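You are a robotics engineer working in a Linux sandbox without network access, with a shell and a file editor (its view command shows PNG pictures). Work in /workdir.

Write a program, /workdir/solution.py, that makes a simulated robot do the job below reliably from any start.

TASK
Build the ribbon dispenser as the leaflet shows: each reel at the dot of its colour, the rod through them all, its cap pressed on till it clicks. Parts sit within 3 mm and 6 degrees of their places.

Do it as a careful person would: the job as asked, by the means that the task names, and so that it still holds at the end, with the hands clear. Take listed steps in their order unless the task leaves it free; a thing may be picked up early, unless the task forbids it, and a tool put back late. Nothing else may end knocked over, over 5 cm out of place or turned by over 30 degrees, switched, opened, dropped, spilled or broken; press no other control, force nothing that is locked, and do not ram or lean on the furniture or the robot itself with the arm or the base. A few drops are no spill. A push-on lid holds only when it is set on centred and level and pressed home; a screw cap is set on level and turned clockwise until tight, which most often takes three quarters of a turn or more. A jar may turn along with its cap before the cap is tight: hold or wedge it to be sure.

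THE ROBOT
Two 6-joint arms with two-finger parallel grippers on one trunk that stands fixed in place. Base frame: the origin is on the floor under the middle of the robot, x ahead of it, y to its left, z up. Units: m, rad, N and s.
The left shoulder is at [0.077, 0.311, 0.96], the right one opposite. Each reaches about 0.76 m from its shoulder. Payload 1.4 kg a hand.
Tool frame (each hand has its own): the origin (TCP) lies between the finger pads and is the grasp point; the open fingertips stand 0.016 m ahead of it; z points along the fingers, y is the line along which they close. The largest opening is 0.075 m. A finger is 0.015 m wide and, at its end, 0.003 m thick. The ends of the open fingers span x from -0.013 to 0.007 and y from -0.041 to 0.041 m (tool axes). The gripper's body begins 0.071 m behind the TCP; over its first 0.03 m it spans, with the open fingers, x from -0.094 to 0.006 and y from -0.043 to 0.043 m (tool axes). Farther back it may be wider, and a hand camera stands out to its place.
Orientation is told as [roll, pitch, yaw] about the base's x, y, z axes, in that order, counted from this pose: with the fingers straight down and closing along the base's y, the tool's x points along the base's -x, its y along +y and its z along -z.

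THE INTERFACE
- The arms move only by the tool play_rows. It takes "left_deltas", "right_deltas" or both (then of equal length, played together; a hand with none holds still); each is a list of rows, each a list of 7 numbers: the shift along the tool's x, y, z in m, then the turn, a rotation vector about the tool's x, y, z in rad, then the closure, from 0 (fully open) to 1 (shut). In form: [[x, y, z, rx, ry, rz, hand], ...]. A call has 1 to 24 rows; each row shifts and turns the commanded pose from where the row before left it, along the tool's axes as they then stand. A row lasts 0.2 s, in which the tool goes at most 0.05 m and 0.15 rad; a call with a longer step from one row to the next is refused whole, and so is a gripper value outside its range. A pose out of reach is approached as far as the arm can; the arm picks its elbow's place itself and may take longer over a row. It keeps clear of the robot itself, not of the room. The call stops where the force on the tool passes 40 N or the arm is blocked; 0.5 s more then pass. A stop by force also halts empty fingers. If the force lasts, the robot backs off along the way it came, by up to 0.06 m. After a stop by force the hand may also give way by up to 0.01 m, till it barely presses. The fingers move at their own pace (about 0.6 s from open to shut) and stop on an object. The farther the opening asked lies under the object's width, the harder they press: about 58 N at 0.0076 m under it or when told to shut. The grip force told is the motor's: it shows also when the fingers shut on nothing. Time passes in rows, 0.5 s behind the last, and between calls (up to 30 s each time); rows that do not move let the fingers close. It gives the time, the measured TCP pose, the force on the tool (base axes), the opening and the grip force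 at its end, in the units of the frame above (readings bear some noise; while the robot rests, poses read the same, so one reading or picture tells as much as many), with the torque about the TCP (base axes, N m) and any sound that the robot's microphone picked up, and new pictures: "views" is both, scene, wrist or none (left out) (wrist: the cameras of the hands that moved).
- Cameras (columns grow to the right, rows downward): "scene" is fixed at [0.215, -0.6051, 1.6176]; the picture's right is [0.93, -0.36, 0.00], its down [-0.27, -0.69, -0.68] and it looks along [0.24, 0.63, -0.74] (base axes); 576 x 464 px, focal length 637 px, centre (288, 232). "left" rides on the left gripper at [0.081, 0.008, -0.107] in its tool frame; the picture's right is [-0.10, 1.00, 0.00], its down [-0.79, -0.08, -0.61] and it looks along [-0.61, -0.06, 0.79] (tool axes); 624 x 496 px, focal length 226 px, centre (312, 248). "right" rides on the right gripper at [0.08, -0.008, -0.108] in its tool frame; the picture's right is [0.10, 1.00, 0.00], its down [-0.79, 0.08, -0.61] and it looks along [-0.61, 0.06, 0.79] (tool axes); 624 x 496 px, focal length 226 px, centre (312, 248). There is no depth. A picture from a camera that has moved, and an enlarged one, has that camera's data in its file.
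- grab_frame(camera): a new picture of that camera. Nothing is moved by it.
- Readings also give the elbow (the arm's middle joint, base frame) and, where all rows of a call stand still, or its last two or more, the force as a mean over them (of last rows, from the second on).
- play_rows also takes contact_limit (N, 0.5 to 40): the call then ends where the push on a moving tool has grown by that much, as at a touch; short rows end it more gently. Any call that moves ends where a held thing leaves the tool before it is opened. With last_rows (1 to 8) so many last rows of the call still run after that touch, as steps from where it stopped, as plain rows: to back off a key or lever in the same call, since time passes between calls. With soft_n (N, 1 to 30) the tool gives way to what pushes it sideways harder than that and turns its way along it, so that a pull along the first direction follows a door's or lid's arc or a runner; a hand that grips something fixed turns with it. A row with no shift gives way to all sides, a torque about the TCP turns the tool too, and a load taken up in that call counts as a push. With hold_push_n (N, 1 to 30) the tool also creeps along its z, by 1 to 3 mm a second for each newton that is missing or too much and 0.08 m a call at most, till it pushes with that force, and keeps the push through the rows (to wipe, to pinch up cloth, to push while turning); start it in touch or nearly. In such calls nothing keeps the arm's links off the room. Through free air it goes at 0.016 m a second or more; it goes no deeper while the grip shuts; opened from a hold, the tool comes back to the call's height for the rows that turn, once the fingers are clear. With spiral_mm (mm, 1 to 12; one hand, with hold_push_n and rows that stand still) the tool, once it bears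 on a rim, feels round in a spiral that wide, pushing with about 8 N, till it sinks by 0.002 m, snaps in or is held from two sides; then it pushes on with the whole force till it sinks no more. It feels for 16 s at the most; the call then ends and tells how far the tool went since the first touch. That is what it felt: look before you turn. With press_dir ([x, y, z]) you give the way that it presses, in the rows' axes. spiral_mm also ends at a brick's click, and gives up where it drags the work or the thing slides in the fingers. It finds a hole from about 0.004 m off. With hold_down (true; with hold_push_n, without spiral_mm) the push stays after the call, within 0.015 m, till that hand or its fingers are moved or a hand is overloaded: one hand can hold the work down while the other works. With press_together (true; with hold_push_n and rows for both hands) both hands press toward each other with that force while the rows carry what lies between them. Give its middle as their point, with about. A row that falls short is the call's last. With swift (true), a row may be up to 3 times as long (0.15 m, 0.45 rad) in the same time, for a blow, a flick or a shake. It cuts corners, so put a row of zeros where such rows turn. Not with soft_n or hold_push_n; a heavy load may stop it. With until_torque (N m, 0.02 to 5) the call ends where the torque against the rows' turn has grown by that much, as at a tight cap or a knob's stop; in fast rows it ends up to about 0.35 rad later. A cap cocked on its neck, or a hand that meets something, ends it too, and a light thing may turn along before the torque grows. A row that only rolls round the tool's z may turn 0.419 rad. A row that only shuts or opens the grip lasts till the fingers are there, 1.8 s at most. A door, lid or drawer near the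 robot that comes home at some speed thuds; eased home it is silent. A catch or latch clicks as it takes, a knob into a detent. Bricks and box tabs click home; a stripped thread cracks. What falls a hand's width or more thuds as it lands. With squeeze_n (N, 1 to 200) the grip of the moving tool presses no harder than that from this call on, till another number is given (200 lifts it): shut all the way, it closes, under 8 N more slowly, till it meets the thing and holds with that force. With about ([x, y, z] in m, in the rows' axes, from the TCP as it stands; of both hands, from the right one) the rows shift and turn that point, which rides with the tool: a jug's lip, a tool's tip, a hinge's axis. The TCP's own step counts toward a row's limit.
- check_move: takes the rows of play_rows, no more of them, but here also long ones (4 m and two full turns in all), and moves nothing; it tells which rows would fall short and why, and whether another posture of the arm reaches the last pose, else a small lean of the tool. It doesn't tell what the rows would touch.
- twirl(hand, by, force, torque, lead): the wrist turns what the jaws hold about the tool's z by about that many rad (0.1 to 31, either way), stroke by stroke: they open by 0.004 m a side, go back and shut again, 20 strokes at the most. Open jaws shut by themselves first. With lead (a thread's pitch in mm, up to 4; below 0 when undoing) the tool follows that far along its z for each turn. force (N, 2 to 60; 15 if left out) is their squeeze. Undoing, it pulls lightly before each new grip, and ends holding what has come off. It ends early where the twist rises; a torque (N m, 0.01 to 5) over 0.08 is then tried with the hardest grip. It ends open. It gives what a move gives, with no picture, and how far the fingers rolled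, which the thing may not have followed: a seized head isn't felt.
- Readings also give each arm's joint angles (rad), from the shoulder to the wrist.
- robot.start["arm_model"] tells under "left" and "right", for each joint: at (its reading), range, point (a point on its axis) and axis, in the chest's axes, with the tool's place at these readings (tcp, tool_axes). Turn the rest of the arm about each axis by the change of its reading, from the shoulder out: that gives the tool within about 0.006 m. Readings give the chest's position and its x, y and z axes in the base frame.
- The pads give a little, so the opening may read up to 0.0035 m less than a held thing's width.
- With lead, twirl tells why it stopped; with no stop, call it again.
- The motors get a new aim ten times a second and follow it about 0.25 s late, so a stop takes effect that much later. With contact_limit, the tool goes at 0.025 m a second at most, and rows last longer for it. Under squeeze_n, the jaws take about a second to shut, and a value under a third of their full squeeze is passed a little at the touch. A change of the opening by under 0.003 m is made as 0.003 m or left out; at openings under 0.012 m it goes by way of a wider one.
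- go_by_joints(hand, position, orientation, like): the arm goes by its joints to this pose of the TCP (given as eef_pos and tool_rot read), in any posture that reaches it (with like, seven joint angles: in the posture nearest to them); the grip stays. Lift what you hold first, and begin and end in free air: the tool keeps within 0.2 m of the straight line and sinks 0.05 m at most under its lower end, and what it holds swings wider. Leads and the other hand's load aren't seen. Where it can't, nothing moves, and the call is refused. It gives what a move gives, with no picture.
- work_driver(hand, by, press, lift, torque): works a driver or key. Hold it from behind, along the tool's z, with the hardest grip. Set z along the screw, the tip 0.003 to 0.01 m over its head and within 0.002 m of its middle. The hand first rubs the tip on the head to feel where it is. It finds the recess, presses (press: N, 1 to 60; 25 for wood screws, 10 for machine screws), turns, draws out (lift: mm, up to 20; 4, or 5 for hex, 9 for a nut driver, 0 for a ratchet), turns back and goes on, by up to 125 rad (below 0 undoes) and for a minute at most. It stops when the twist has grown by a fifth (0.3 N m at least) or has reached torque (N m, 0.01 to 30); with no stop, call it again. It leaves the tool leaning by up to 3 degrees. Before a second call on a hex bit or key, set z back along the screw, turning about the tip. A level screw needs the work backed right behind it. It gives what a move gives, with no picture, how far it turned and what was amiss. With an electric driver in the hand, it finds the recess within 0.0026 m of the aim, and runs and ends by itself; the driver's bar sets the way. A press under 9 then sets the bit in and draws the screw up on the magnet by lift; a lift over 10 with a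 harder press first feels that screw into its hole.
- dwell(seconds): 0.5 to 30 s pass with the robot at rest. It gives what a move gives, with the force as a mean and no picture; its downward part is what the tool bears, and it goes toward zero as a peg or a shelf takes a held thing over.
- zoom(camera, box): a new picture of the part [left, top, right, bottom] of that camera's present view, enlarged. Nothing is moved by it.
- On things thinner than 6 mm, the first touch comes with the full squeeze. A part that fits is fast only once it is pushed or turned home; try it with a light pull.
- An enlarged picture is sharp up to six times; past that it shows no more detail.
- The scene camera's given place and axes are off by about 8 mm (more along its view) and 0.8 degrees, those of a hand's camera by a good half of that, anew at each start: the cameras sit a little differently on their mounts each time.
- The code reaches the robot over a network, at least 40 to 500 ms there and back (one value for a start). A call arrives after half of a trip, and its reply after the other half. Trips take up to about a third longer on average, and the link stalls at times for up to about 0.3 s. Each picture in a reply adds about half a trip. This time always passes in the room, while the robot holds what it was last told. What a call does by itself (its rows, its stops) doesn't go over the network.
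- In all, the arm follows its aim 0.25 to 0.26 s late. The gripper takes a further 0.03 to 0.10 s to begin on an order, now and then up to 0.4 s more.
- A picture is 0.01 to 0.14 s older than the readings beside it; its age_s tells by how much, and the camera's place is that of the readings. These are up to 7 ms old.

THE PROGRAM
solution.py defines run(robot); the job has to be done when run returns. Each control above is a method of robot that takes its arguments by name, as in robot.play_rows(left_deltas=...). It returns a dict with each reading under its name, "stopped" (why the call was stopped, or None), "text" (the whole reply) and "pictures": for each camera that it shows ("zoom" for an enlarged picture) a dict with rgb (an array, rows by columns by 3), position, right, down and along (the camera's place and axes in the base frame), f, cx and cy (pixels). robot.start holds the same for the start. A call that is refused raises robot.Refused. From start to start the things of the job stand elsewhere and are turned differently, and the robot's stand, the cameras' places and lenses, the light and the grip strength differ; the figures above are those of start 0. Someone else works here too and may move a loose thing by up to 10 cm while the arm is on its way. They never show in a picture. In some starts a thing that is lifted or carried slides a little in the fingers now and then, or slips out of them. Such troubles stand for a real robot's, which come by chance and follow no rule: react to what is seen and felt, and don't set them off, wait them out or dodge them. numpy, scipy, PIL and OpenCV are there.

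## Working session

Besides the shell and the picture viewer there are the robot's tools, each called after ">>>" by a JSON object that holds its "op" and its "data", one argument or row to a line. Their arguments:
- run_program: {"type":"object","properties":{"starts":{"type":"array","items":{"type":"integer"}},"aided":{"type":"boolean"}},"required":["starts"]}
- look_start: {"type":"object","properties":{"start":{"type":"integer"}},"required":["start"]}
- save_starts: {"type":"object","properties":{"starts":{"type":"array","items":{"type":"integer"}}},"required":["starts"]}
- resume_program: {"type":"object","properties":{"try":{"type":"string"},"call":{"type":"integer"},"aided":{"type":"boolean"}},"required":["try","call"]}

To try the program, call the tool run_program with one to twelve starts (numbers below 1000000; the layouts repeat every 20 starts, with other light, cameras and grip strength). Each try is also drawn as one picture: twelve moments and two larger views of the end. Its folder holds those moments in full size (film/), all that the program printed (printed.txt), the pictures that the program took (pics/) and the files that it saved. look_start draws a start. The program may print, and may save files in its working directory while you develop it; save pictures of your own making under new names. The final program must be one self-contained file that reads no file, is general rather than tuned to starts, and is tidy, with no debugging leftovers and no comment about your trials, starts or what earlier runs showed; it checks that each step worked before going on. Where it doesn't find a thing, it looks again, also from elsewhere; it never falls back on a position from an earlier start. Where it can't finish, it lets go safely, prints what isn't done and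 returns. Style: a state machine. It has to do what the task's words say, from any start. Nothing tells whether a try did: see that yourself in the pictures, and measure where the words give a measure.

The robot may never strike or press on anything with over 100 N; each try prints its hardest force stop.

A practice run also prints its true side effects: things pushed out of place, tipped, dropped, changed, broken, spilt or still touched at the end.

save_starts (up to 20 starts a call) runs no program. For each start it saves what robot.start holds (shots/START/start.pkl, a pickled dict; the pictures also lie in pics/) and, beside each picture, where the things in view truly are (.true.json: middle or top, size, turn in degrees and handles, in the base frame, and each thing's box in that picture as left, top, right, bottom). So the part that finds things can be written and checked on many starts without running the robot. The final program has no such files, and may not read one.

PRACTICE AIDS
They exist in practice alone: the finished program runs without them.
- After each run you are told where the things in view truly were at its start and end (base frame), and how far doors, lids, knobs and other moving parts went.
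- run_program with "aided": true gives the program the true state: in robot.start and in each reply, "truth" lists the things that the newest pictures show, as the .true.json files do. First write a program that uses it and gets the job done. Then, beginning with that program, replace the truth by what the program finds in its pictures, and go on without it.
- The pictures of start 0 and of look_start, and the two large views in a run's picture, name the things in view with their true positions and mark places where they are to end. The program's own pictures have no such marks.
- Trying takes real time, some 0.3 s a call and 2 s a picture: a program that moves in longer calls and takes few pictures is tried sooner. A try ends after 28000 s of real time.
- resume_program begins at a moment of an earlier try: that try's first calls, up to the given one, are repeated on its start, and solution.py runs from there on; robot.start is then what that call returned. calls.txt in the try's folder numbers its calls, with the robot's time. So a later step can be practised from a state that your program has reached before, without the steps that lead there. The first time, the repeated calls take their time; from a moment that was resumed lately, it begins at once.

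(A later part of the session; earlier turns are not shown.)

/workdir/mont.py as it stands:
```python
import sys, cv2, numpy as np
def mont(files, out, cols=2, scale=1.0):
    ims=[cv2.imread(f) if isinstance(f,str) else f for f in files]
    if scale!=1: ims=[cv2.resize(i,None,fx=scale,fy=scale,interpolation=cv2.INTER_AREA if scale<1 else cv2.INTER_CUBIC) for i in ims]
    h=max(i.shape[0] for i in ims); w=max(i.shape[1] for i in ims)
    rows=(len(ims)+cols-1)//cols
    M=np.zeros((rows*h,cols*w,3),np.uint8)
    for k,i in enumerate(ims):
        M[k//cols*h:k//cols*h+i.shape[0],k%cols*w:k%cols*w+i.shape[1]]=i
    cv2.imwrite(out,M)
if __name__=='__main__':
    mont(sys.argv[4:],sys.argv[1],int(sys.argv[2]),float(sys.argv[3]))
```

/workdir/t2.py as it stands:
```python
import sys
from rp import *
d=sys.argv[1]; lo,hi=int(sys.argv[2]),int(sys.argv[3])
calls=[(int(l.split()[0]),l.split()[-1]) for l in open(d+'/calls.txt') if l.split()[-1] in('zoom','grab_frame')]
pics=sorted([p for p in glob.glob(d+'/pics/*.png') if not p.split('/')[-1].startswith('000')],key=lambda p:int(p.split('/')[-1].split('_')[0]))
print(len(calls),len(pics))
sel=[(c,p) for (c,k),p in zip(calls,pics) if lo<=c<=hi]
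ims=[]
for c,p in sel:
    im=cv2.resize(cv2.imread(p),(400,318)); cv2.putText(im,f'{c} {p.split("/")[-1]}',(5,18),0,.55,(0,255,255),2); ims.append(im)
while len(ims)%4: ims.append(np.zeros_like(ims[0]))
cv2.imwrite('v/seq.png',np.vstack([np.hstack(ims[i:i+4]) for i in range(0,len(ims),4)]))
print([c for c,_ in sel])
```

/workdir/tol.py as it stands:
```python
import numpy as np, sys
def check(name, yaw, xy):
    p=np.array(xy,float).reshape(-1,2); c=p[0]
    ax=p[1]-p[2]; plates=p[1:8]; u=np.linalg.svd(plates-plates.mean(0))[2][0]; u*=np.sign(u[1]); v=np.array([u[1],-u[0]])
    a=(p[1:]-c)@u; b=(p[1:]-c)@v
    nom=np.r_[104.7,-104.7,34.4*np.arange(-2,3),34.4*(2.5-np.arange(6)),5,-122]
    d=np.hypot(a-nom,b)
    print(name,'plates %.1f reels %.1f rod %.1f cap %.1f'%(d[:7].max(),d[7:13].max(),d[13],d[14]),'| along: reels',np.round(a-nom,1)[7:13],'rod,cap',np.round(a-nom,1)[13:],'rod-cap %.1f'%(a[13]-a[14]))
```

>>> {"op": "run_program", "data": {
  "starts": [111,112,113,114,115,116,117,118,119,140,122,129]
}}

```text
start 111: the program ran to its end; ended at 1020 s after 660 calls; force stops 0; side effects: none; picture: runs/069_start111/film.png
truly, at the start (base frame, m): dispenser cradle middle [0.49, 0.012, 0.755], turned 92.0 degrees; end board middle [0.49, 0.24, 0.773], turned -90.0 degrees; end board middle [0.49, -0.14, 0.773], turned -90.0 degrees; divider middle [0.305, -0.14, 0.767], turned -90.0 degrees; divider middle [0.305, -0.195, 0.767], turned -90.0 degrees; divider middle [0.305, -0.25, 0.767], turned -90.0 degrees; divider middle [0.4, -0.17, 0.767], turned -90.0 degrees; divider middle [0.4, -0.225, 0.767], turned -90.0 degrees; red satin reel middle [0.4, 0.302, 0.765], turned -180.0 degrees; orange satin reel middle [0.305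, 0.24, 0.765], turned -180.0 degrees; yellow satin reel middle [0.4, 0.364, 0.765], turned -180.0 degrees; green satin reel middle [0.305, 0.364, 0.765], turned -180.0 degrees; blue satin reel middle [0.4, 0.24, 0.765], turned -180.0 degrees; purple satin reel middle [0.305, 0.302, 0.765], turned -180.0 degrees; reel rod middle [0.305, 0.055, 0.756], turned -90.0 degrees; rod cap middle [0.49, -0.23, 0.749], turned 90.0 degrees
truly, at the end (base frame, m): dispenser cradle middle [0.393, 0.017, 0.755], turned -90.0 degrees; end board middle [0.394, 0.121, 0.787], turned -90.0 degrees; end board middle [0.393, -0.088, 0.787], turned -90.0 degrees; divider middle [0.393, -0.052, 0.781], turned -90.0 degrees; divider middle [0.393, -0.017, 0.781], turned -90.0 degrees; divider middle [0.393, 0.017, 0.781], turned -90.0 degrees; divider middle [0.394, 0.051, 0.781], turned -90.0 degrees; divider middle [0.393, 0.086, 0.781], turned -90.0 degrees; red satin reel middle [0.394, 0.103, 0.783], turned 180.0 degrees; orange satin reel middle [0.393, 0.069, 0.782], turned -110.0 degrees; yellow satin reel middle [0.393, 0.035, 0.782], turned -121.0 degrees; green satin reel middle [0.393, 0.001, 0.783], turned 180.0 degrees; blue satin reel middle [0.393, -0.034, 0.783], turned 0.0 degrees; purple satin reel middle [0.393, -0.07, 0.783], turned 0.0 degrees; reel rod middle [0.395, 0.022, 0.782], turned 180.0 degrees; rod cap middle [0.394, -0.104, 0.782], turned 179.0 degrees
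The dispenser is built.

start 112: the program ran to its end; ended at 1000 s after 716 calls; force stops 0; side effects: none; picture: runs/069_start112/film.png
truly, at the start (base frame, m): dispenser cradle middle [0.476, 0.028, 0.755], turned 132.0 degrees; end board middle [0.49, 0.24, 0.773], turned -90.0 degrees; end board middle [0.49, -0.14, 0.773], turned -90.0 degrees; divider middle [0.305, -0.14, 0.767], turned -90.0 degrees; divider middle [0.305, -0.195, 0.767], turned -90.0 degrees; divider middle [0.305, -0.25, 0.767], turned -90.0 degrees; divider middle [0.4, -0.17, 0.767], turned -90.0 degrees; divider middle [0.4, -0.225, 0.767], turned -90.0 degrees; red satin reel middle [0.4, 0.302, 0.765], turned -180.0 degrees; orange satin reel middle [0.305, 0.24, 0.765], turned -180.0 degrees; yellow satin reel middle [0.4, 0.364, 0.765], turned -180.0 degrees; green satin reel middle [0.305, 0.364, 0.765], turned -180.0 degrees; blue satin reel middle [0.4, 0.24, 0.765], turned -180.0 degrees; purple satin reel middle [0.305, 0.302, 0.765], turned -180.0 degrees; reel rod middle [0.305, 0.055, 0.756], turned -90.0 degrees; rod cap middle [0.49, -0.23, 0.749], turned 90.0 degrees
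truly, at the end (base frame, m): dispenser cradle middle [0.393, 0.015, 0.755], turned -89.0 degrees; end board middle [0.392, 0.119, 0.787], turned -89.0 degrees; end board middle [0.394, -0.09, 0.787], turned -89.0 degrees; divider middle [0.393, -0.054, 0.781], turned -89.0 degrees; divider middle [0.393, -0.02, 0.781], turned -89.0 degrees; divider middle [0.392, 0.014, 0.781], turned -89.0 degrees; divider middle [0.392, 0.049, 0.781], turned -89.0 degrees; divider middle [0.391, 0.084, 0.781], turned -89.0 degrees; red satin reel middle [0.391, 0.099, 0.782], turned -149.0 degrees; orange satin reel middle [0.392, 0.067, 0.782], turned -135.0 degrees; yellow satin reel middle [0.392, 0.032, 0.782], turned -120.0 degrees; green satin reel middle [0.393, -0.002, 0.782], turned -65.0 degrees; blue satin reel middle [0.393, -0.036, 0.782], turned -40.0 degrees; purple satin reel middle [0.394, -0.072, 0.782], turned -179.0 degrees; reel rod middle [0.394, 0.019, 0.782], turned 1.0 degrees; rod cap middle [0.396, -0.107, 0.782], turned -180.0 degrees
Setback: the rod is not between the fingers.
The dispenser is built.

start 113: the program ran to its end; ended at 947 s after 652 calls; force stops 0; side effects: none; picture: runs/069_start113/film.png
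truly, at the start (base frame, m): dispenser cradle middle [0.476, 0.019, 0.755], turned -125.0 degrees; end board middle [0.49, 0.19, 0.773], turned -90.0 degrees; end board middle [0.49, -0.19, 0.773], turned -90.0 degrees; divider middle [0.305, -0.19, 0.767], turned -90.0 degrees; divider middle [0.305, -0.245, 0.767], turned -90.0 degrees; divider middle [0.305, -0.3, 0.767], turned -90.0 degrees; divider middle [0.4, -0.22, 0.767], turned -90.0 degrees; divider middle [0.4, -0.275, 0.767], turned -90.0 degrees; red satin reel middle [0.4, 0.252, 0.765], turned 180.0 degrees; orange satin reel middle [0.305, 0.19, 0.765], turned 180.0 degrees; yellow satin reel middle [0.4, 0.314, 0.765], turned 180.0 degrees; green satin reel middle [0.305, 0.314, 0.765], turned 180.0 degrees; blue satin reel middle [0.4, 0.19, 0.765], turned 180.0 degrees; purple satin reel middle [0.305, 0.252, 0.765], turned 180.0 degrees; reel rod middle [0.305, 0.005, 0.756], turned -90.0 degrees; rod cap middle [0.49, -0.28, 0.749], turned 90.0 degrees
truly, at the end (base frame, m): dispenser cradle middle [0.393, -0.016, 0.755], turned -89.0 degrees; end board middle [0.391, 0.089, 0.787], turned -89.0 degrees; end board middle [0.396, -0.12, 0.787], turned -89.0 degrees; divider middle [0.395, -0.084, 0.781], turned -89.0 degrees; divider middle [0.394, -0.05, 0.781], turned -88.0 degrees; divider middle [0.393, -0.015, 0.781], turned -89.0 degrees; divider middle [0.392, 0.019, 0.781], turned -88.0 degrees; divider middle [0.391, 0.053, 0.781], turned -89.0 degrees; red satin reel middle [0.391, 0.069, 0.783], turned -179.0 degrees; orange satin reel middle [0.392, 0.036, 0.782], turned -179.0 degrees; yellow satin reel middle [0.392, 0.002, 0.782], turned 1.0 degrees; green satin reel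 middle [0.393, -0.032, 0.783], turned 1.0 degrees; blue satin reel middle [0.394, -0.066, 0.783], turned 1.0 degrees; purple satin reel middle [0.395, -0.103, 0.783], turned 1.0 degrees; reel rod middle [0.394, -0.011, 0.782], turned -179.0 degrees; rod cap middle [0.397, -0.137, 0.782], turned -179.0 degrees
The dispenser is built.

start 114: the program ran to its end; ended at 971 s after 672 calls; force stops 0; side effects: none; picture: runs/069_start114/film.png
truly, at the start (base frame, m): dispenser cradle middle [0.444, -0.009, 0.755], turned 63.0 degrees; end board middle [0.49, 0.19, 0.773], turned -90.0 degrees; end board middle [0.49, -0.19, 0.773], turned -90.0 degrees; divider middle [0.305, -0.19, 0.767], turned -90.0 degrees; divider middle [0.305, -0.245, 0.767], turned -90.0 degrees; divider middle [0.305, -0.3, 0.767], turned -90.0 degrees; divider middle [0.4, -0.22, 0.767], turned -90.0 degrees; divider middle [0.4, -0.275, 0.767], turned -90.0 degrees; red satin reel middle [0.4, 0.252, 0.765], turned -180.0 degrees; orange satin reel middle [0.305, 0.19, 0.765], turned -180.0 degrees; yellow satin reel middle [0.4, 0.314, 0.765], turned -180.0 degrees; green satin reel middle [0.305, 0.314, 0.765], turned -180.0 degrees; blue satin reel middle [0.4, 0.19, 0.765], turned -180.0 degrees; purple satin reel middle [0.305, 0.252, 0.765], turned -180.0 degrees; reel rod middle [0.305, 0.005, 0.756], turned -90.0 degrees; rod cap middle [0.49, -0.28, 0.749], turned 90.0 degrees
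truly, at the end (base frame, m): dispenser cradle middle [0.387, -0.019, 0.755], turned -91.0 degrees; end board middle [0.39, 0.086, 0.787], turned -91.0 degrees; end board middle [0.385, -0.123, 0.787], turned -91.0 degrees; divider middle [0.386, -0.088, 0.781], turned -91.0 degrees; divider middle [0.386, -0.053, 0.781], turned -91.0 degrees; divider middle [0.387, -0.018, 0.781], turned -91.0 degrees; divider middle [0.388, 0.016, 0.781], turned -91.0 degrees; divider middle [0.389, 0.05, 0.781], turned -91.0 degrees; red satin reel middle [0.389, 0.067, 0.783], turned 179.0 degrees; orange satin reel middle [0.389, 0.034, 0.783], turned 179.0 degrees; yellow satin reel middle [0.388, 0.0, 0.783], turned 179.0 degrees; green satin reel middle [0.387, -0.035, 0.783], turned 179.0 degrees; blue satin reel middle [0.386, -0.07, 0.783], turned -1.0 degrees; purple satin reel middle [0.386, -0.103, 0.783], turned -1.0 degrees; reel rod middle [0.387, -0.014, 0.782], turned 179.0 degrees; rod cap middle [0.385, -0.14, 0.782], turned 178.0 degrees
Setback: the cradle is not where it was.
The dispenser is built.

start 115: the program ran to its end; ended at 933 s after 667 calls; force stops 0; side effects: none; picture: runs/069_start115/film.png
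truly, at the start (base frame, m): dispenser cradle middle [0.5, 0.059, 0.755], turned -44.0 degrees; end board middle [0.54, 0.24, 0.773], turned -90.0 degrees; end board middle [0.54, -0.14, 0.773], turned -90.0 degrees; divider middle [0.355, -0.14, 0.767], turned -90.0 degrees; divider middle [0.355, -0.195, 0.767], turned -90.0 degrees; divider middle [0.355, -0.25, 0.767], turned -90.0 degrees; divider middle [0.45, -0.17, 0.767], turned -90.0 degrees; divider middle [0.45, -0.225, 0.767], turned -90.0 degrees; red satin reel middle [0.45, 0.302, 0.765], turned 180.0 degrees; orange satin reel middle [0.355, 0.24, 0.765], turned 180.0 degrees; yellow satin reel middle [0.45, 0.364, 0.765], turned 180.0 degrees; green satin reel middle [0.355, 0.364, 0.765], turned 180.0 degrees; blue satin reel middle [0.45, 0.24, 0.765], turned 180.0 degrees; purple satin reel middle [0.355, 0.302, 0.765], turned 180.0 degrees; reel rod middle [0.355, 0.055, 0.756], turned -90.0 degrees; rod cap middle [0.54, -0.23, 0.749], turned 90.0 degrees
truly, at the end (base frame, m): dispenser cradle middle [0.443, 0.025, 0.755], turned -87.0 degrees; end board middle [0.438, 0.129, 0.787], turned -87.0 degrees; end board middle [0.448, -0.079, 0.787], turned -87.0 degrees; divider middle [0.446, -0.043, 0.781], turned -87.0 degrees; divider middle [0.445, -0.009, 0.781], turned -87.0 degrees; divider middle [0.443, 0.025, 0.781], turned -87.0 degrees; divider middle [0.441, 0.059, 0.781], turned -87.0 degrees; divider middle [0.439, 0.093, 0.781], turned -87.0 degrees; red satin reel middle [0.439, 0.111, 0.783], turned -177.0 degrees; orange satin reel middle [0.44, 0.077, 0.783], turned -177.0 degrees; yellow satin reel middle [0.442, 0.043, 0.783], turned -177.0 degrees; green satin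 reel middle [0.443, 0.01, 0.783], turned -177.0 degrees; blue satin reel middle [0.445, -0.027, 0.782], turned -109.0 degrees; purple satin reel middle [0.447, -0.061, 0.782], turned -43.0 degrees; reel rod middle [0.443, 0.031, 0.782], turned 2.0 degrees; rod cap middle [0.449, -0.095, 0.782], turned 3.0 degrees
The dispenser is built.

start 116: the program ran to its end; ended at 953 s after 605 calls; force stops 0; side effects: none; picture: runs/069_start116/film.png
truly, at the start (base frame, m): dispenser cradle middle [0.484, 0.017, 0.755], turned -102.0 degrees; end board middle [0.54, 0.24, 0.773], turned -90.0 degrees; end board middle [0.54, -0.14, 0.773], turned -90.0 degrees; divider middle [0.355, -0.14, 0.767], turned -90.0 degrees; divider middle [0.355, -0.195, 0.767], turned -90.0 degrees; divider middle [0.355, -0.25, 0.767], turned -90.0 degrees; divider middle [0.45, -0.17, 0.767], turned -90.0 degrees; divider middle [0.45, -0.225, 0.767], turned -90.0 degrees; red satin reel middle [0.45, 0.302, 0.765], turned 180.0 degrees; orange satin reel middle [0.355, 0.24, 0.765], turned 180.0 degrees; yellow satin reel middle [0.45, 0.364, 0.765], turned 180.0 degrees; green satin reel middle [0.355, 0.364, 0.765], turned 180.0 degrees; blue satin reel middle [0.45, 0.24, 0.765], turned 180.0 degrees; purple satin reel middle [0.355, 0.302, 0.765], turned 180.0 degrees; reel rod middle [0.355, 0.055, 0.756], turned -90.0 degrees; rod cap middle [0.54, -0.23, 0.749], turned 90.0 degrees
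truly, at the end (base frame, m): dispenser cradle middle [0.438, 0.024, 0.755], turned -92.0 degrees; end board middle [0.441, 0.128, 0.787], turned -91.0 degrees; end board middle [0.435, -0.081, 0.787], turned -91.0 degrees; divider middle [0.437, -0.045, 0.781], turned -91.0 degrees; divider middle [0.437, -0.011, 0.781], turned -91.0 degrees; divider middle [0.438, 0.024, 0.781], turned -92.0 degrees; divider middle [0.439, 0.058, 0.781], turned -92.0 degrees; divider middle [0.44, 0.092, 0.781], turned -92.0 degrees; red satin reel middle [0.441, 0.108, 0.783], turned 178.0 degrees; orange satin reel middle [0.44, 0.075, 0.782], turned -151.0 degrees; yellow satin reel middle [0.439, 0.042, 0.782], turned -111.0 degrees; green satin reel middle [0.438, 0.007, 0.782], turned 178.0 degrees; blue satin reel middle [0.437, -0.028, 0.783], turned -2.0 degrees; purple satin reel middle [0.436, -0.063, 0.783], turned -2.0 degrees; reel rod middle [0.439, 0.029, 0.782], turned 179.0 degrees; rod cap middle [0.436, -0.097, 0.782], turned 168.0 degrees
The dispenser is built.

start 117: the program ran to its end; ended at 863 s after 600 calls; force stops 0; side effects: none; picture: runs/069_start117/film.png
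truly, at the start (base frame, m): dispenser cradle middle [0.467, 0.018, 0.755], turned 62.0 degrees; end board middle [0.49, 0.19, 0.773], turned -90.0 degrees; end board middle [0.49, -0.19, 0.773], turned -90.0 degrees; divider middle [0.305, -0.19, 0.767], turned -90.0 degrees; divider middle [0.305, -0.245, 0.767], turned -90.0 degrees; divider middle [0.305, -0.3, 0.767], turned -90.0 degrees; divider middle [0.4, -0.22, 0.767], turned -90.0 degrees; divider middle [0.4, -0.275, 0.767], turned -90.0 degrees; red satin reel middle [0.4, 0.252, 0.765], turned 180.0 degrees; orange satin reel middle [0.305, 0.19, 0.765], turned 180.0 degrees; yellow satin reel middle [0.4, 0.314, 0.765], turned 180.0 degrees; green satin reel middle [0.305, 0.314, 0.765], turned 180.0 degrees; blue satin reel middle [0.4, 0.19, 0.765], turned 180.0 degrees; purple satin reel middle [0.305, 0.252, 0.765], turned 180.0 degrees; reel rod middle [0.305, 0.005, 0.756], turned -90.0 degrees; rod cap middle [0.49, -0.28, 0.749], turned 90.0 degrees
truly, at the end (base frame, m): dispenser cradle middle [0.385, 0.002, 0.755], turned -91.0 degrees; end board middle [0.387, 0.106, 0.787], turned -91.0 degrees; end board middle [0.383, -0.103, 0.787], turned -91.0 degrees; divider middle [0.384, -0.067, 0.781], turned -91.0 degrees; divider middle [0.384, -0.033, 0.781], turned -91.0 degrees; divider middle [0.385, 0.002, 0.781], turned -91.0 degrees; divider middle [0.386, 0.036, 0.781], turned -91.0 degrees; divider middle [0.387, 0.07, 0.781], turned -91.0 degrees; red satin reel middle [0.387, 0.088, 0.783], turned 179.0 degrees; orange satin reel middle [0.386, 0.055, 0.782], turned -109.0 degrees; yellow satin reel middle [0.385, 0.02, 0.782], turned -109.0 degrees; green satin reel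 middle [0.384, -0.017, 0.783], turned 179.0 degrees; blue satin reel middle [0.384, -0.049, 0.783], turned 179.0 degrees; purple satin reel middle [0.383, -0.084, 0.783], turned -1.0 degrees; reel rod middle [0.386, 0.006, 0.782], turned 179.0 degrees; rod cap middle [0.383, -0.119, 0.782], turned 178.0 degrees
The dispenser is built.

start 118: the program ran to its end; ended at 1053 s after 601 calls; force stops 0; side effects: none; picture: runs/069_start118/film.png
truly, at the start (base frame, m): dispenser cradle middle [0.41, 0.098, 0.755], turned 171.0 degrees; end board middle [0.44, 0.19, 0.773], turned -90.0 degrees; end board middle [0.44, -0.19, 0.773], turned -90.0 degrees; divider middle [0.255, -0.19, 0.767], turned -90.0 degrees; divider middle [0.255, -0.245, 0.767], turned -90.0 degrees; divider middle [0.255, -0.3, 0.767], turned -90.0 degrees; divider middle [0.35, -0.22, 0.767], turned -90.0 degrees; divider middle [0.35, -0.275, 0.767], turned -90.0 degrees; red satin reel middle [0.35, 0.252, 0.765], turned 180.0 degrees; orange satin reel middle [0.255, 0.19, 0.765], turned 180.0 degrees; yellow satin reel middle [0.35, 0.314, 0.765], turned 180.0 degrees; green satin reel middle [0.255, 0.314, 0.765], turned 180.0 degrees; blue satin reel middle [0.35, 0.19, 0.765], turned 180.0 degrees; purple satin reel middle [0.255, 0.252, 0.765], turned 180.0 degrees; reel rod middle [0.255, 0.005, 0.756], turned -90.0 degrees; rod cap middle [0.44, -0.28, 0.749], turned 90.0 degrees
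truly, at the end (base frame, m): dispenser cradle middle [0.361, 0.004, 0.755], turned -86.0 degrees; end board middle [0.354, 0.108, 0.787], turned -86.0 degrees; end board middle [0.368, -0.1, 0.787], turned -86.0 degrees; divider middle [0.365, -0.065, 0.781], turned -86.0 degrees; divider middle [0.363, -0.031, 0.781], turned -86.0 degrees; divider middle [0.361, 0.004, 0.781], turned -86.0 degrees; divider middle [0.358, 0.038, 0.781], turned -86.0 degrees; divider middle [0.356, 0.072, 0.781], turned -86.0 degrees; red satin reel middle [0.355, 0.088, 0.783], turned -176.0 degrees; orange satin reel middle [0.358, 0.054, 0.782], turned -105.0 degrees; yellow satin reel middle [0.36, 0.02, 0.783], turned -176.0 degrees; green satin reel middle [0.362, -0.013, 0.782], turned -106.0 degrees; blue satin reel middle [0.365, -0.05, 0.783], turned 4.0 degrees; purple satin reel middle [0.367, -0.084, 0.783], turned 4.0 degrees; reel rod middle [0.362, 0.008, 0.782], turned -176.0 degrees; rod cap middle [0.37, -0.117, 0.782], turned 4.0 degrees
The dispenser is built.

start 119: the program ran to its end; ended at 1003 s after 658 calls; force stops 0; side effects: none; picture: runs/069_start119/film.png
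truly, at the start (base frame, m): dispenser cradle middle [0.577, -0.008, 0.755], turned -80.0 degrees; end board middle [0.54, 0.19, 0.773], turned -90.0 degrees; end board middle [0.54, -0.19, 0.773], turned -90.0 degrees; divider middle [0.355, -0.19, 0.767], turned -90.0 degrees; divider middle [0.355, -0.245, 0.767], turned -90.0 degrees; divider middle [0.355, -0.3, 0.767], turned -90.0 degrees; divider middle [0.45, -0.22, 0.767], turned -90.0 degrees; divider middle [0.45, -0.275, 0.767], turned -90.0 degrees; red satin reel middle [0.45, 0.252, 0.765], turned 180.0 degrees; orange satin reel middle [0.355, 0.19, 0.765], turned 180.0 degrees; yellow satin reel middle [0.45, 0.314, 0.765], turned 180.0 degrees; green satin reel middle [0.355, 0.314, 0.765], turned 180.0 degrees; blue satin reel middle [0.45, 0.19, 0.765], turned 180.0 degrees; purple satin reel middle [0.355, 0.252, 0.765], turned 180.0 degrees; reel rod middle [0.355, 0.005, 0.756], turned -90.0 degrees; rod cap middle [0.54, -0.28, 0.749], turned 90.0 degrees
truly, at the end (base frame, m): dispenser cradle middle [0.433, 0.003, 0.755], turned -94.0 degrees; end board middle [0.44, 0.107, 0.787], turned -94.0 degrees; end board middle [0.425, -0.101, 0.787], turned -94.0 degrees; divider middle [0.429, -0.065, 0.781], turned -94.0 degrees; divider middle [0.431, -0.031, 0.781], turned -94.0 degrees; divider middle [0.433, 0.003, 0.781], turned -94.0 degrees; divider middle [0.435, 0.038, 0.781], turned -94.0 degrees; divider middle [0.438, 0.072, 0.781], turned -94.0 degrees; red satin reel middle [0.439, 0.087, 0.782], turned 85.0 degrees; orange satin reel middle [0.437, 0.054, 0.782], turned -89.0 degrees; yellow satin reel middle [0.434, 0.021, 0.782], turned -88.0 degrees; green satin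 reel middle [0.432, -0.013, 0.783], turned 176.0 degrees; blue satin reel middle [0.43, -0.048, 0.782], turned -4.0 degrees; purple satin reel middle [0.427, -0.081, 0.782], turned -85.0 degrees; reel rod middle [0.433, 0.007, 0.782], turned 176.0 degrees; rod cap middle [0.424, -0.118, 0.782], turned 175.0 degrees
The dispenser is built.

start 140: the program ran to its end; ended at 1343 s after 953 calls; force stops 0; side effects: none; picture: runs/069_start140/film.png
truly, at the start (base frame, m): dispenser cradle middle [0.587, 0.017, 0.755], turned 78.0 degrees; end board middle [0.64, 0.24, 0.773], turned -90.0 degrees; end board middle [0.64, -0.14, 0.773], turned -90.0 degrees; divider middle [0.455, -0.14, 0.767], turned -90.0 degrees; divider middle [0.455, -0.195, 0.767], turned -90.0 degrees; divider middle [0.455, -0.25, 0.767], turned -90.0 degrees; divider middle [0.55, -0.17, 0.767], turned -90.0 degrees; divider middle [0.55, -0.225, 0.767], turned -90.0 degrees; red satin reel middle [0.55, 0.302, 0.765], turned 180.0 degrees; orange satin reel middle [0.455, 0.24, 0.765], turned 180.0 degrees; yellow satin reel middle [0.55, 0.364, 0.765], turned 180.0 degrees; green satin reel middle [0.455, 0.364, 0.765], turned 180.0 degrees; blue satin reel middle [0.55, 0.24, 0.765], turned 180.0 degrees; purple satin reel middle [0.455, 0.302, 0.765], turned 180.0 degrees; reel rod middle [0.455, 0.055, 0.756], turned -90.0 degrees; rod cap middle [0.64, -0.23, 0.749], turned 90.0 degrees
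truly, at the end (base frame, m): dispenser cradle middle [0.533, -0.015, 0.755], turned -91.0 degrees; end board middle [0.535, 0.09, 0.787], turned -91.0 degrees; end board middle [0.532, -0.119, 0.787], turned -91.0 degrees; divider middle [0.532, -0.083, 0.781], turned -91.0 degrees; divider middle [0.533, -0.049, 0.781], turned -91.0 degrees; divider middle [0.534, -0.014, 0.781], turned -91.0 degrees; divider middle [0.533, 0.02, 0.781], turned -91.0 degrees; divider middle [0.534, 0.054, 0.781], turned -91.0 degrees; red satin reel middle [0.534, 0.07, 0.783], turned 179.0 degrees; orange satin reel middle [0.534, 0.037, 0.783], turned -1.0 degrees; yellow satin reel middle [0.533, 0.001, 0.783], turned -1.0 degrees; green satin reel middle [0.533, -0.032, 0.782], turned -1.0 degrees; blue satin reel middle [0.532, -0.065, 0.783], turned -1.0 degrees; purple satin reel middle [0.532, -0.101, 0.782], turned -107.0 degrees; reel rod middle [0.534, -0.009, 0.782], turned -1.0 degrees; rod cap middle [0.532, -0.135, 0.782], turned 179.0 degrees
Setback: no hand can take the cap as it lies.
The dispenser is built.

start 122: the program ran to its end; ended at 800 s after 538 calls; force stops 0; side effects: none; picture: runs/069_start122/film.png
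truly, at the start (base frame, m): dispenser cradle middle [0.431, 0.014, 0.755], turned -42.0 degrees; end board middle [0.44, 0.24, 0.773], turned -90.0 degrees; end board middle [0.44, -0.14, 0.773], turned -90.0 degrees; divider middle [0.255, -0.14, 0.767], turned -90.0 degrees; divider middle [0.255, -0.195, 0.767], turned -90.0 degrees; divider middle [0.255, -0.25, 0.767], turned -90.0 degrees; divider middle [0.35, -0.17, 0.767], turned -90.0 degrees; divider middle [0.35, -0.225, 0.767], turned -90.0 degrees; red satin reel middle [0.35, 0.302, 0.765], turned 180.0 degrees; orange satin reel middle [0.255, 0.24, 0.765], turned 180.0 degrees; yellow satin reel middle [0.35, 0.364, 0.765], turned 180.0 degrees; green satin reel middle [0.255, 0.364, 0.765], turned 180.0 degrees; blue satin reel middle [0.35, 0.24, 0.765], turned 180.0 degrees; purple satin reel middle [0.255, 0.302, 0.765], turned 180.0 degrees; reel rod middle [0.255, 0.055, 0.756], turned -90.0 degrees; rod cap middle [0.44, -0.23, 0.749], turned 90.0 degrees
truly, at the end (base frame, m): dispenser cradle middle [0.341, 0.02, 0.755], turned -89.0 degrees; end board middle [0.34, 0.124, 0.787], turned -89.0 degrees; end board middle [0.343, -0.084, 0.787], turned -89.0 degrees; divider middle [0.342, -0.048, 0.781], turned -89.0 degrees; divider middle [0.341, -0.015, 0.781], turned -89.0 degrees; divider middle [0.341, 0.02, 0.781], turned -89.0 degrees; divider middle [0.34, 0.054, 0.781], turned -89.0 degrees; divider middle [0.34, 0.089, 0.781], turned -89.0 degrees; red satin reel middle [0.34, 0.104, 0.783], turned -179.0 degrees; orange satin reel middle [0.341, 0.072, 0.783], turned 1.0 degrees; yellow satin reel middle [0.341, 0.037, 0.783], turned 1.0 degrees; green satin reel middle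 [0.341, 0.002, 0.783], turned -179.0 degrees; blue satin reel middle [0.342, -0.033, 0.783], turned -179.0 degrees; purple satin reel middle [0.342, -0.066, 0.783], turned -179.0 degrees; reel rod middle [0.341, 0.026, 0.782], turned -180.0 degrees; rod cap middle [0.342, -0.1, 0.782], turned 180.0 degrees
The dispenser is built.

start 129: the program ran to its end; ended at 955 s after 663 calls; force stops 0; side effects: none; picture: runs/069_start129/film.png
truly, at the start (base frame, m): dispenser cradle middle [0.463, 0.055, 0.755], turned 106.0 degrees; end board middle [0.44, 0.24, 0.773], turned -90.0 degrees; end board middle [0.44, -0.14, 0.773], turned -90.0 degrees; divider middle [0.255, -0.14, 0.767], turned -90.0 degrees; divider middle [0.255, -0.195, 0.767], turned -90.0 degrees; divider middle [0.255, -0.25, 0.767], turned -90.0 degrees; divider middle [0.35, -0.17, 0.767], turned -90.0 degrees; divider middle [0.35, -0.225, 0.767], turned -90.0 degrees; red satin reel middle [0.35, 0.302, 0.765], turned -180.0 degrees; orange satin reel middle [0.255, 0.24, 0.765], turned -180.0 degrees; yellow satin reel middle [0.35, 0.364, 0.765], turned -180.0 degrees; green satin reel middle [0.255, 0.364, 0.765], turned -180.0 degrees; blue satin reel middle [0.35, 0.24, 0.765], turned -180.0 degrees; purple satin reel middle [0.255, 0.302, 0.765], turned -180.0 degrees; reel rod middle [0.255, 0.055, 0.756], turned -90.0 degrees; rod cap middle [0.44, -0.23, 0.749], turned 90.0 degrees
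truly, at the end (base frame, m): dispenser cradle middle [0.356, 0.025, 0.755], turned -91.0 degrees; end board middle [0.357, 0.129, 0.787], turned -91.0 degrees; end board middle [0.353, -0.08, 0.787], turned -91.0 degrees; divider middle [0.354, -0.044, 0.781], turned -91.0 degrees; divider middle [0.355, -0.009, 0.781], turned -91.0 degrees; divider middle [0.356, 0.025, 0.781], turned -91.0 degrees; divider middle [0.356, 0.059, 0.781], turned -91.0 degrees; divider middle [0.357, 0.094, 0.781], turned -91.0 degrees; red satin reel middle [0.357, 0.111, 0.783], turned 179.0 degrees; orange satin reel middle [0.356, 0.076, 0.783], turned -1.0 degrees; yellow satin reel middle [0.356, 0.043, 0.783], turned -1.0 degrees; green satin reel middle [0.355, 0.009, 0.783], turned -1.0 degrees; blue satin reel middle [0.355, -0.025, 0.783], turned -1.0 degrees; purple satin reel middle [0.354, -0.061, 0.783], turned 179.0 degrees; reel rod middle [0.356, 0.029, 0.782], turned 179.0 degrees; rod cap middle [0.353, -0.097, 0.782], turned 178.0 degrees
Setback: the cradle is not where it was.
The dispenser is built.
```

```bash
cd /workdir
cmp solution.py solution_068.py; cat > m069.py <<'E'
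from tol import check
check(111,0,[393,17,394,121,393,-88,393,-52,393,-17,393,17,394,51,393,86,394,103,393,69,393,35,393,1,393,-34,393,-70,395,22,394,-104])
check(112,0,[393,15,392,119,394,-90,393,-54,393,-20,392,14,392,49,391,84,391,99,392,67,392,32,393,-2,393,-36,394,-72,394,19,396,-107])
check(113,0,[393,-16,391,89,396,-120,395,-84,394,-50,393,-15,392,19,391,53,391,69,392,36,392,2,393,-32,394,-66,395,-103,394,-11,397,-137])
check(114,0,[387,-19,390,86,385,-123,386,-88,386,-53,387,-18,388,16,389,50,389,67,389,34,388,0,387,-35,386,-70,386,-103,387,-14,385,-140])
check(115,0,[443,25,438,129,448,-79,446,-43,445,-9,443,25,441,59,439,93,439,111,440,77,442,43,443,10,445,-27,447,-61,443,31,449,-95])
check(116,0,[438,24,441,128,435,-81,437,-45,437,-11,438,24,439,58,440,92,441,108,440,75,439,42,438,7,437,-28,436,-63,439,29,436,-97])
check(117,0,[385,2,387,106,383,-103,384,-67,384,-33,385,2,386,36,387,70,387,88,386,55,385,20,384,-17,384,-49,383,-84,386,6,383,-119])
check(118,0,[361,4,354,108,368,-100,365,-65,363,-31,361,4,358,38,356,72,355,88,358,54,360,20,362,-13,365,-50,367,-84,362,8,370,-117])
check(119,0,[433,3,440,107,425,-101,429,-65,431,-31,433,3,435,38,438,72,439,87,437,54,434,21,432,-13,430,-48,427,-81,433,7,424,-118])
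check(140,0,[533,-15,535,90,532,-119,532,-83,533,-49,534,-14,533,20,534,54,534,70,534,37,533,1,533,-32,532,-65,532,-101,534,-9,532,-135])
check(122,0,[341,20,340,124,343,-84,342,-48,341,-15,341,20,340,54,340,89,340,104,341,72,341,37,341,2,342,-33,342,-66,341,26,342,-100])
check(129,0,[356,25,357,129,353,-80,354,-44,355,-9,356,25,356,59,357,94,357,111,356,76,356,43,355,9,355,-25,354,-61,356,29,353,-97])
E
python3 m069.py; python3 - <<'E'
from mont import *
import glob
ims=[]
for s in (111,112,113,114,115,116,117,118,119,140,122,129):
    z=sorted(glob.glob(f'runs/069_start{s}/pics/*_zoom.png'),key=lambda p:int(p.split('/')[-1].split('_')[0]))[-2]
    im=cv2.resize(cv2.imread(z),(480,382)); cv2.putText(im,f'{s}',(5,22),0,.8,(0,0,255),2); ims.append(im)
mont(ims,'v/a.png',4)
E
awk '{print $NF}' runs/069_start112/calls.txt | tail -n +480 | cut -c1-1 | tr -d '\n'; echo;  awk '$NF=="grab_frame"&&$1>100{printf "%s ",$1}' runs/069_start112/calls.txt
```

```text
111 plates 0.9 reels 1.2 rod 2.0 cap 1.8 | along: reels [ 0.   0.4  0.8  1.2  0.6 -1. ] rod,cap [0. 1.] rod-cap 126.0
112 plates 1.4 reels 2.2 rod 1.5 cap 1.6 | along: reels [-2.   0.4 -0.2  0.2  0.6 -1. ] rod,cap [-1. -0.] rod-cap 126.0
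113 plates 1.0 reels 1.6 rod 1.1 cap 1.3 | along: reels [-1.   0.4  0.8  1.2  1.6 -1. ] rod,cap [-0.   0.9] rod-cap 126.0
114 plates 1.0 reels 2.2 rod 0.1 cap 1.3 | along: reels [0.  1.4 1.8 1.2 0.6 2. ] rod,cap [-0.  1.] rod-cap 126.0
115 plates 0.9 reels 2.3 rod 1.0 cap 1.9 | along: reels [ 0.1  0.5  0.8  2.2 -0.4 -0.1] rod,cap [1.  1.9] rod-cap 126.1
116 plates 0.9 reels 2.1 rod 0.9 cap 1.6 | along: reels [-1.9 -0.6  0.8  0.2 -0.4 -1. ] rod,cap [0. 1.] rod-cap 126.0
117 plates 1.0 reels 1.9 rod 1.3 cap 1.1 | along: reels [ 0.   1.4  0.8 -1.8  0.6 -0. ] rod,cap [-1.  1.] rod-cap 125.0
118 plates 0.8 reels 2.6 rod 1.7 cap 1.1 | along: reels [-1.8 -1.5 -1.2  0.2 -2.5 -2.2] rod,cap [-1.1  0.7] rod-cap 125.3
119 plates 1.0 reels 1.8 rod 1.0 cap 0.9 | along: reels [-1.8 -0.4  0.8  1.2  0.5  1.8] rod,cap [-1.   0.7] rod-cap 125.3
140 plates 1.4 reels 1.6 rod 1.4 cap 2.1 | along: reels [-1.   0.4 -1.2  0.2  1.6 -0. ] rod,cap [1. 2.] rod-cap 126.0
122 plates 0.9 reels 2.0 rod 1.0 cap 2.1 | along: reels [-2.   0.4 -0.2 -0.8 -1.4 -0. ] rod,cap [1. 2.] rod-cap 126.0
129 plates 1.3 reels 1.6 rod 1.0 cap 0.6 | along: reels [ 0.  -0.6  0.8  1.2  1.6 -0. ] rod,cap [-1. -0.] rod-cap 126.0
ppzpppppppppppzppppppppzpppzpppppppppzpppppppzpppzpppppppppppppppzpzzpppppzpzppzpzpzpzppzpzpzpzpzpzpzpzpzppzppzpppzpppppppppppzppppppppppdpppppppppppppppzppgpgpgpzpppzpppppppppppzpppppppppppzpppzpppppppppppppzppzppzppzzzzzzzzpdzzzpdzzzzp
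636 638 640 
```

View /workdir/v/a.png

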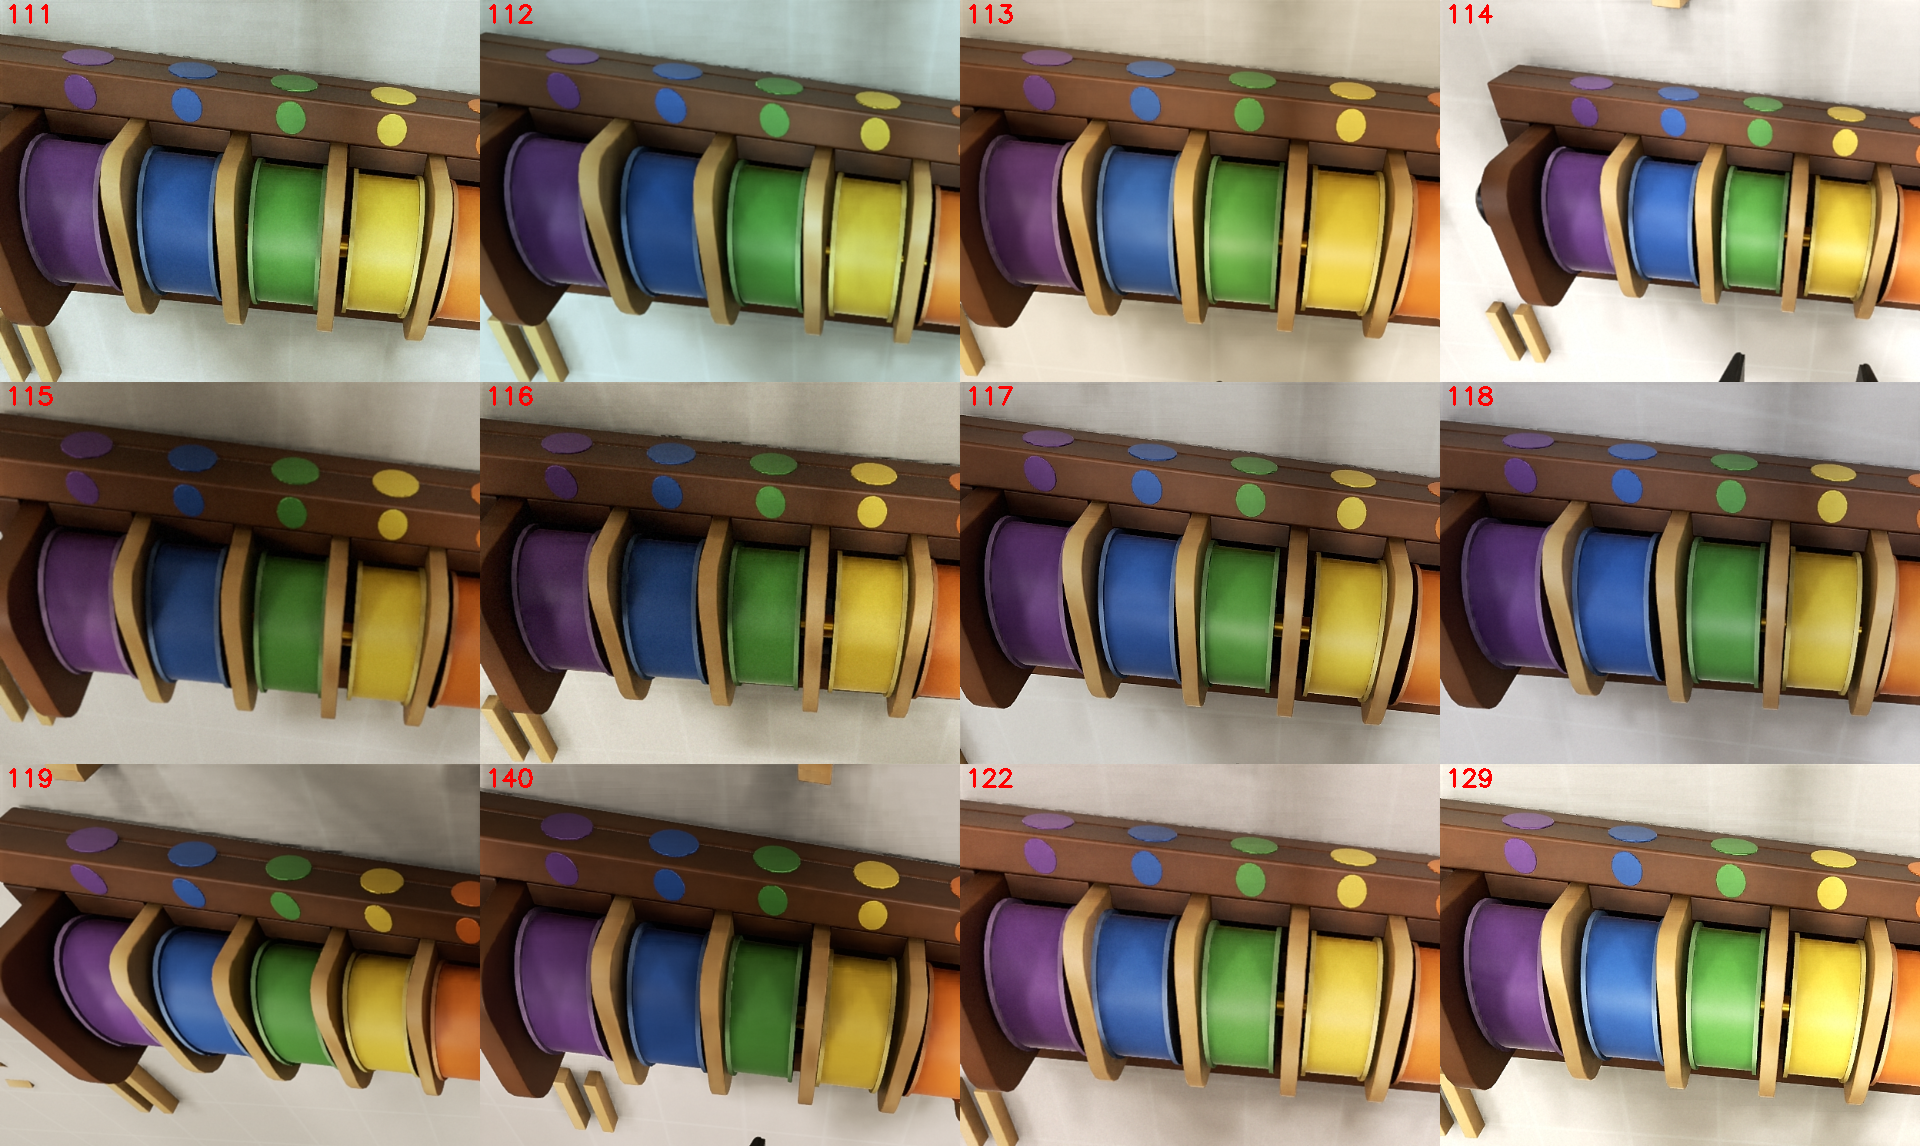

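```bash
cd /workdir && python3 t2.py runs/069_start112 578 672 && cp v/seq.png v/b.png && python3 - <<'E'
from mont import *
import glob
z=sorted(glob.glob('runs/069_start116/pics/*_zoom.png'),key=lambda p:int(p.split('/')[-1].split('_')[0]))
mont(z[-17:-13],'v/a.png',2)
E
sed -n 592,622p runs/069_start112/calls.txt | tr '\n' ';'
```

```text
130 130
[578, 580, 582, 584, 587, 590, 594, 606, 633, 636, 638, 640, 642, 646, 658, 670]
592 828.7 s play_rows;593 830.3 s play_rows;594 830.4 s zoom;595 831.7 s play_rows;596 832.7 s play_rows;597 833.7 s play_rows;598 836.5 s play_rows;599 837.7 s play_rows;600 838.7 s play_rows;601 840.0 s play_rows;602 840.9 s play_rows;603 842.0 s play_rows;604 843.0 s play_rows;605 844.4 s play_rows;606 844.5 s zoom;607 846.2 s play_rows;608 847.4 s play_rows;609 848.4 s play_rows;610 849.6 s play_rows;611 851.4 s play_rows;612 853.2 s play_rows;613 854.8 s play_rows;614 856.8 s play_rows;615 857.7 s play_rows;616 858.9 s play_rows;617 860.3 s dwell;618 862.1 s play_rows;619 863.7 s play_rows;620 865.5 s play_rows;621 867.9 s play_rows;622 868.9 s play_rows;
```

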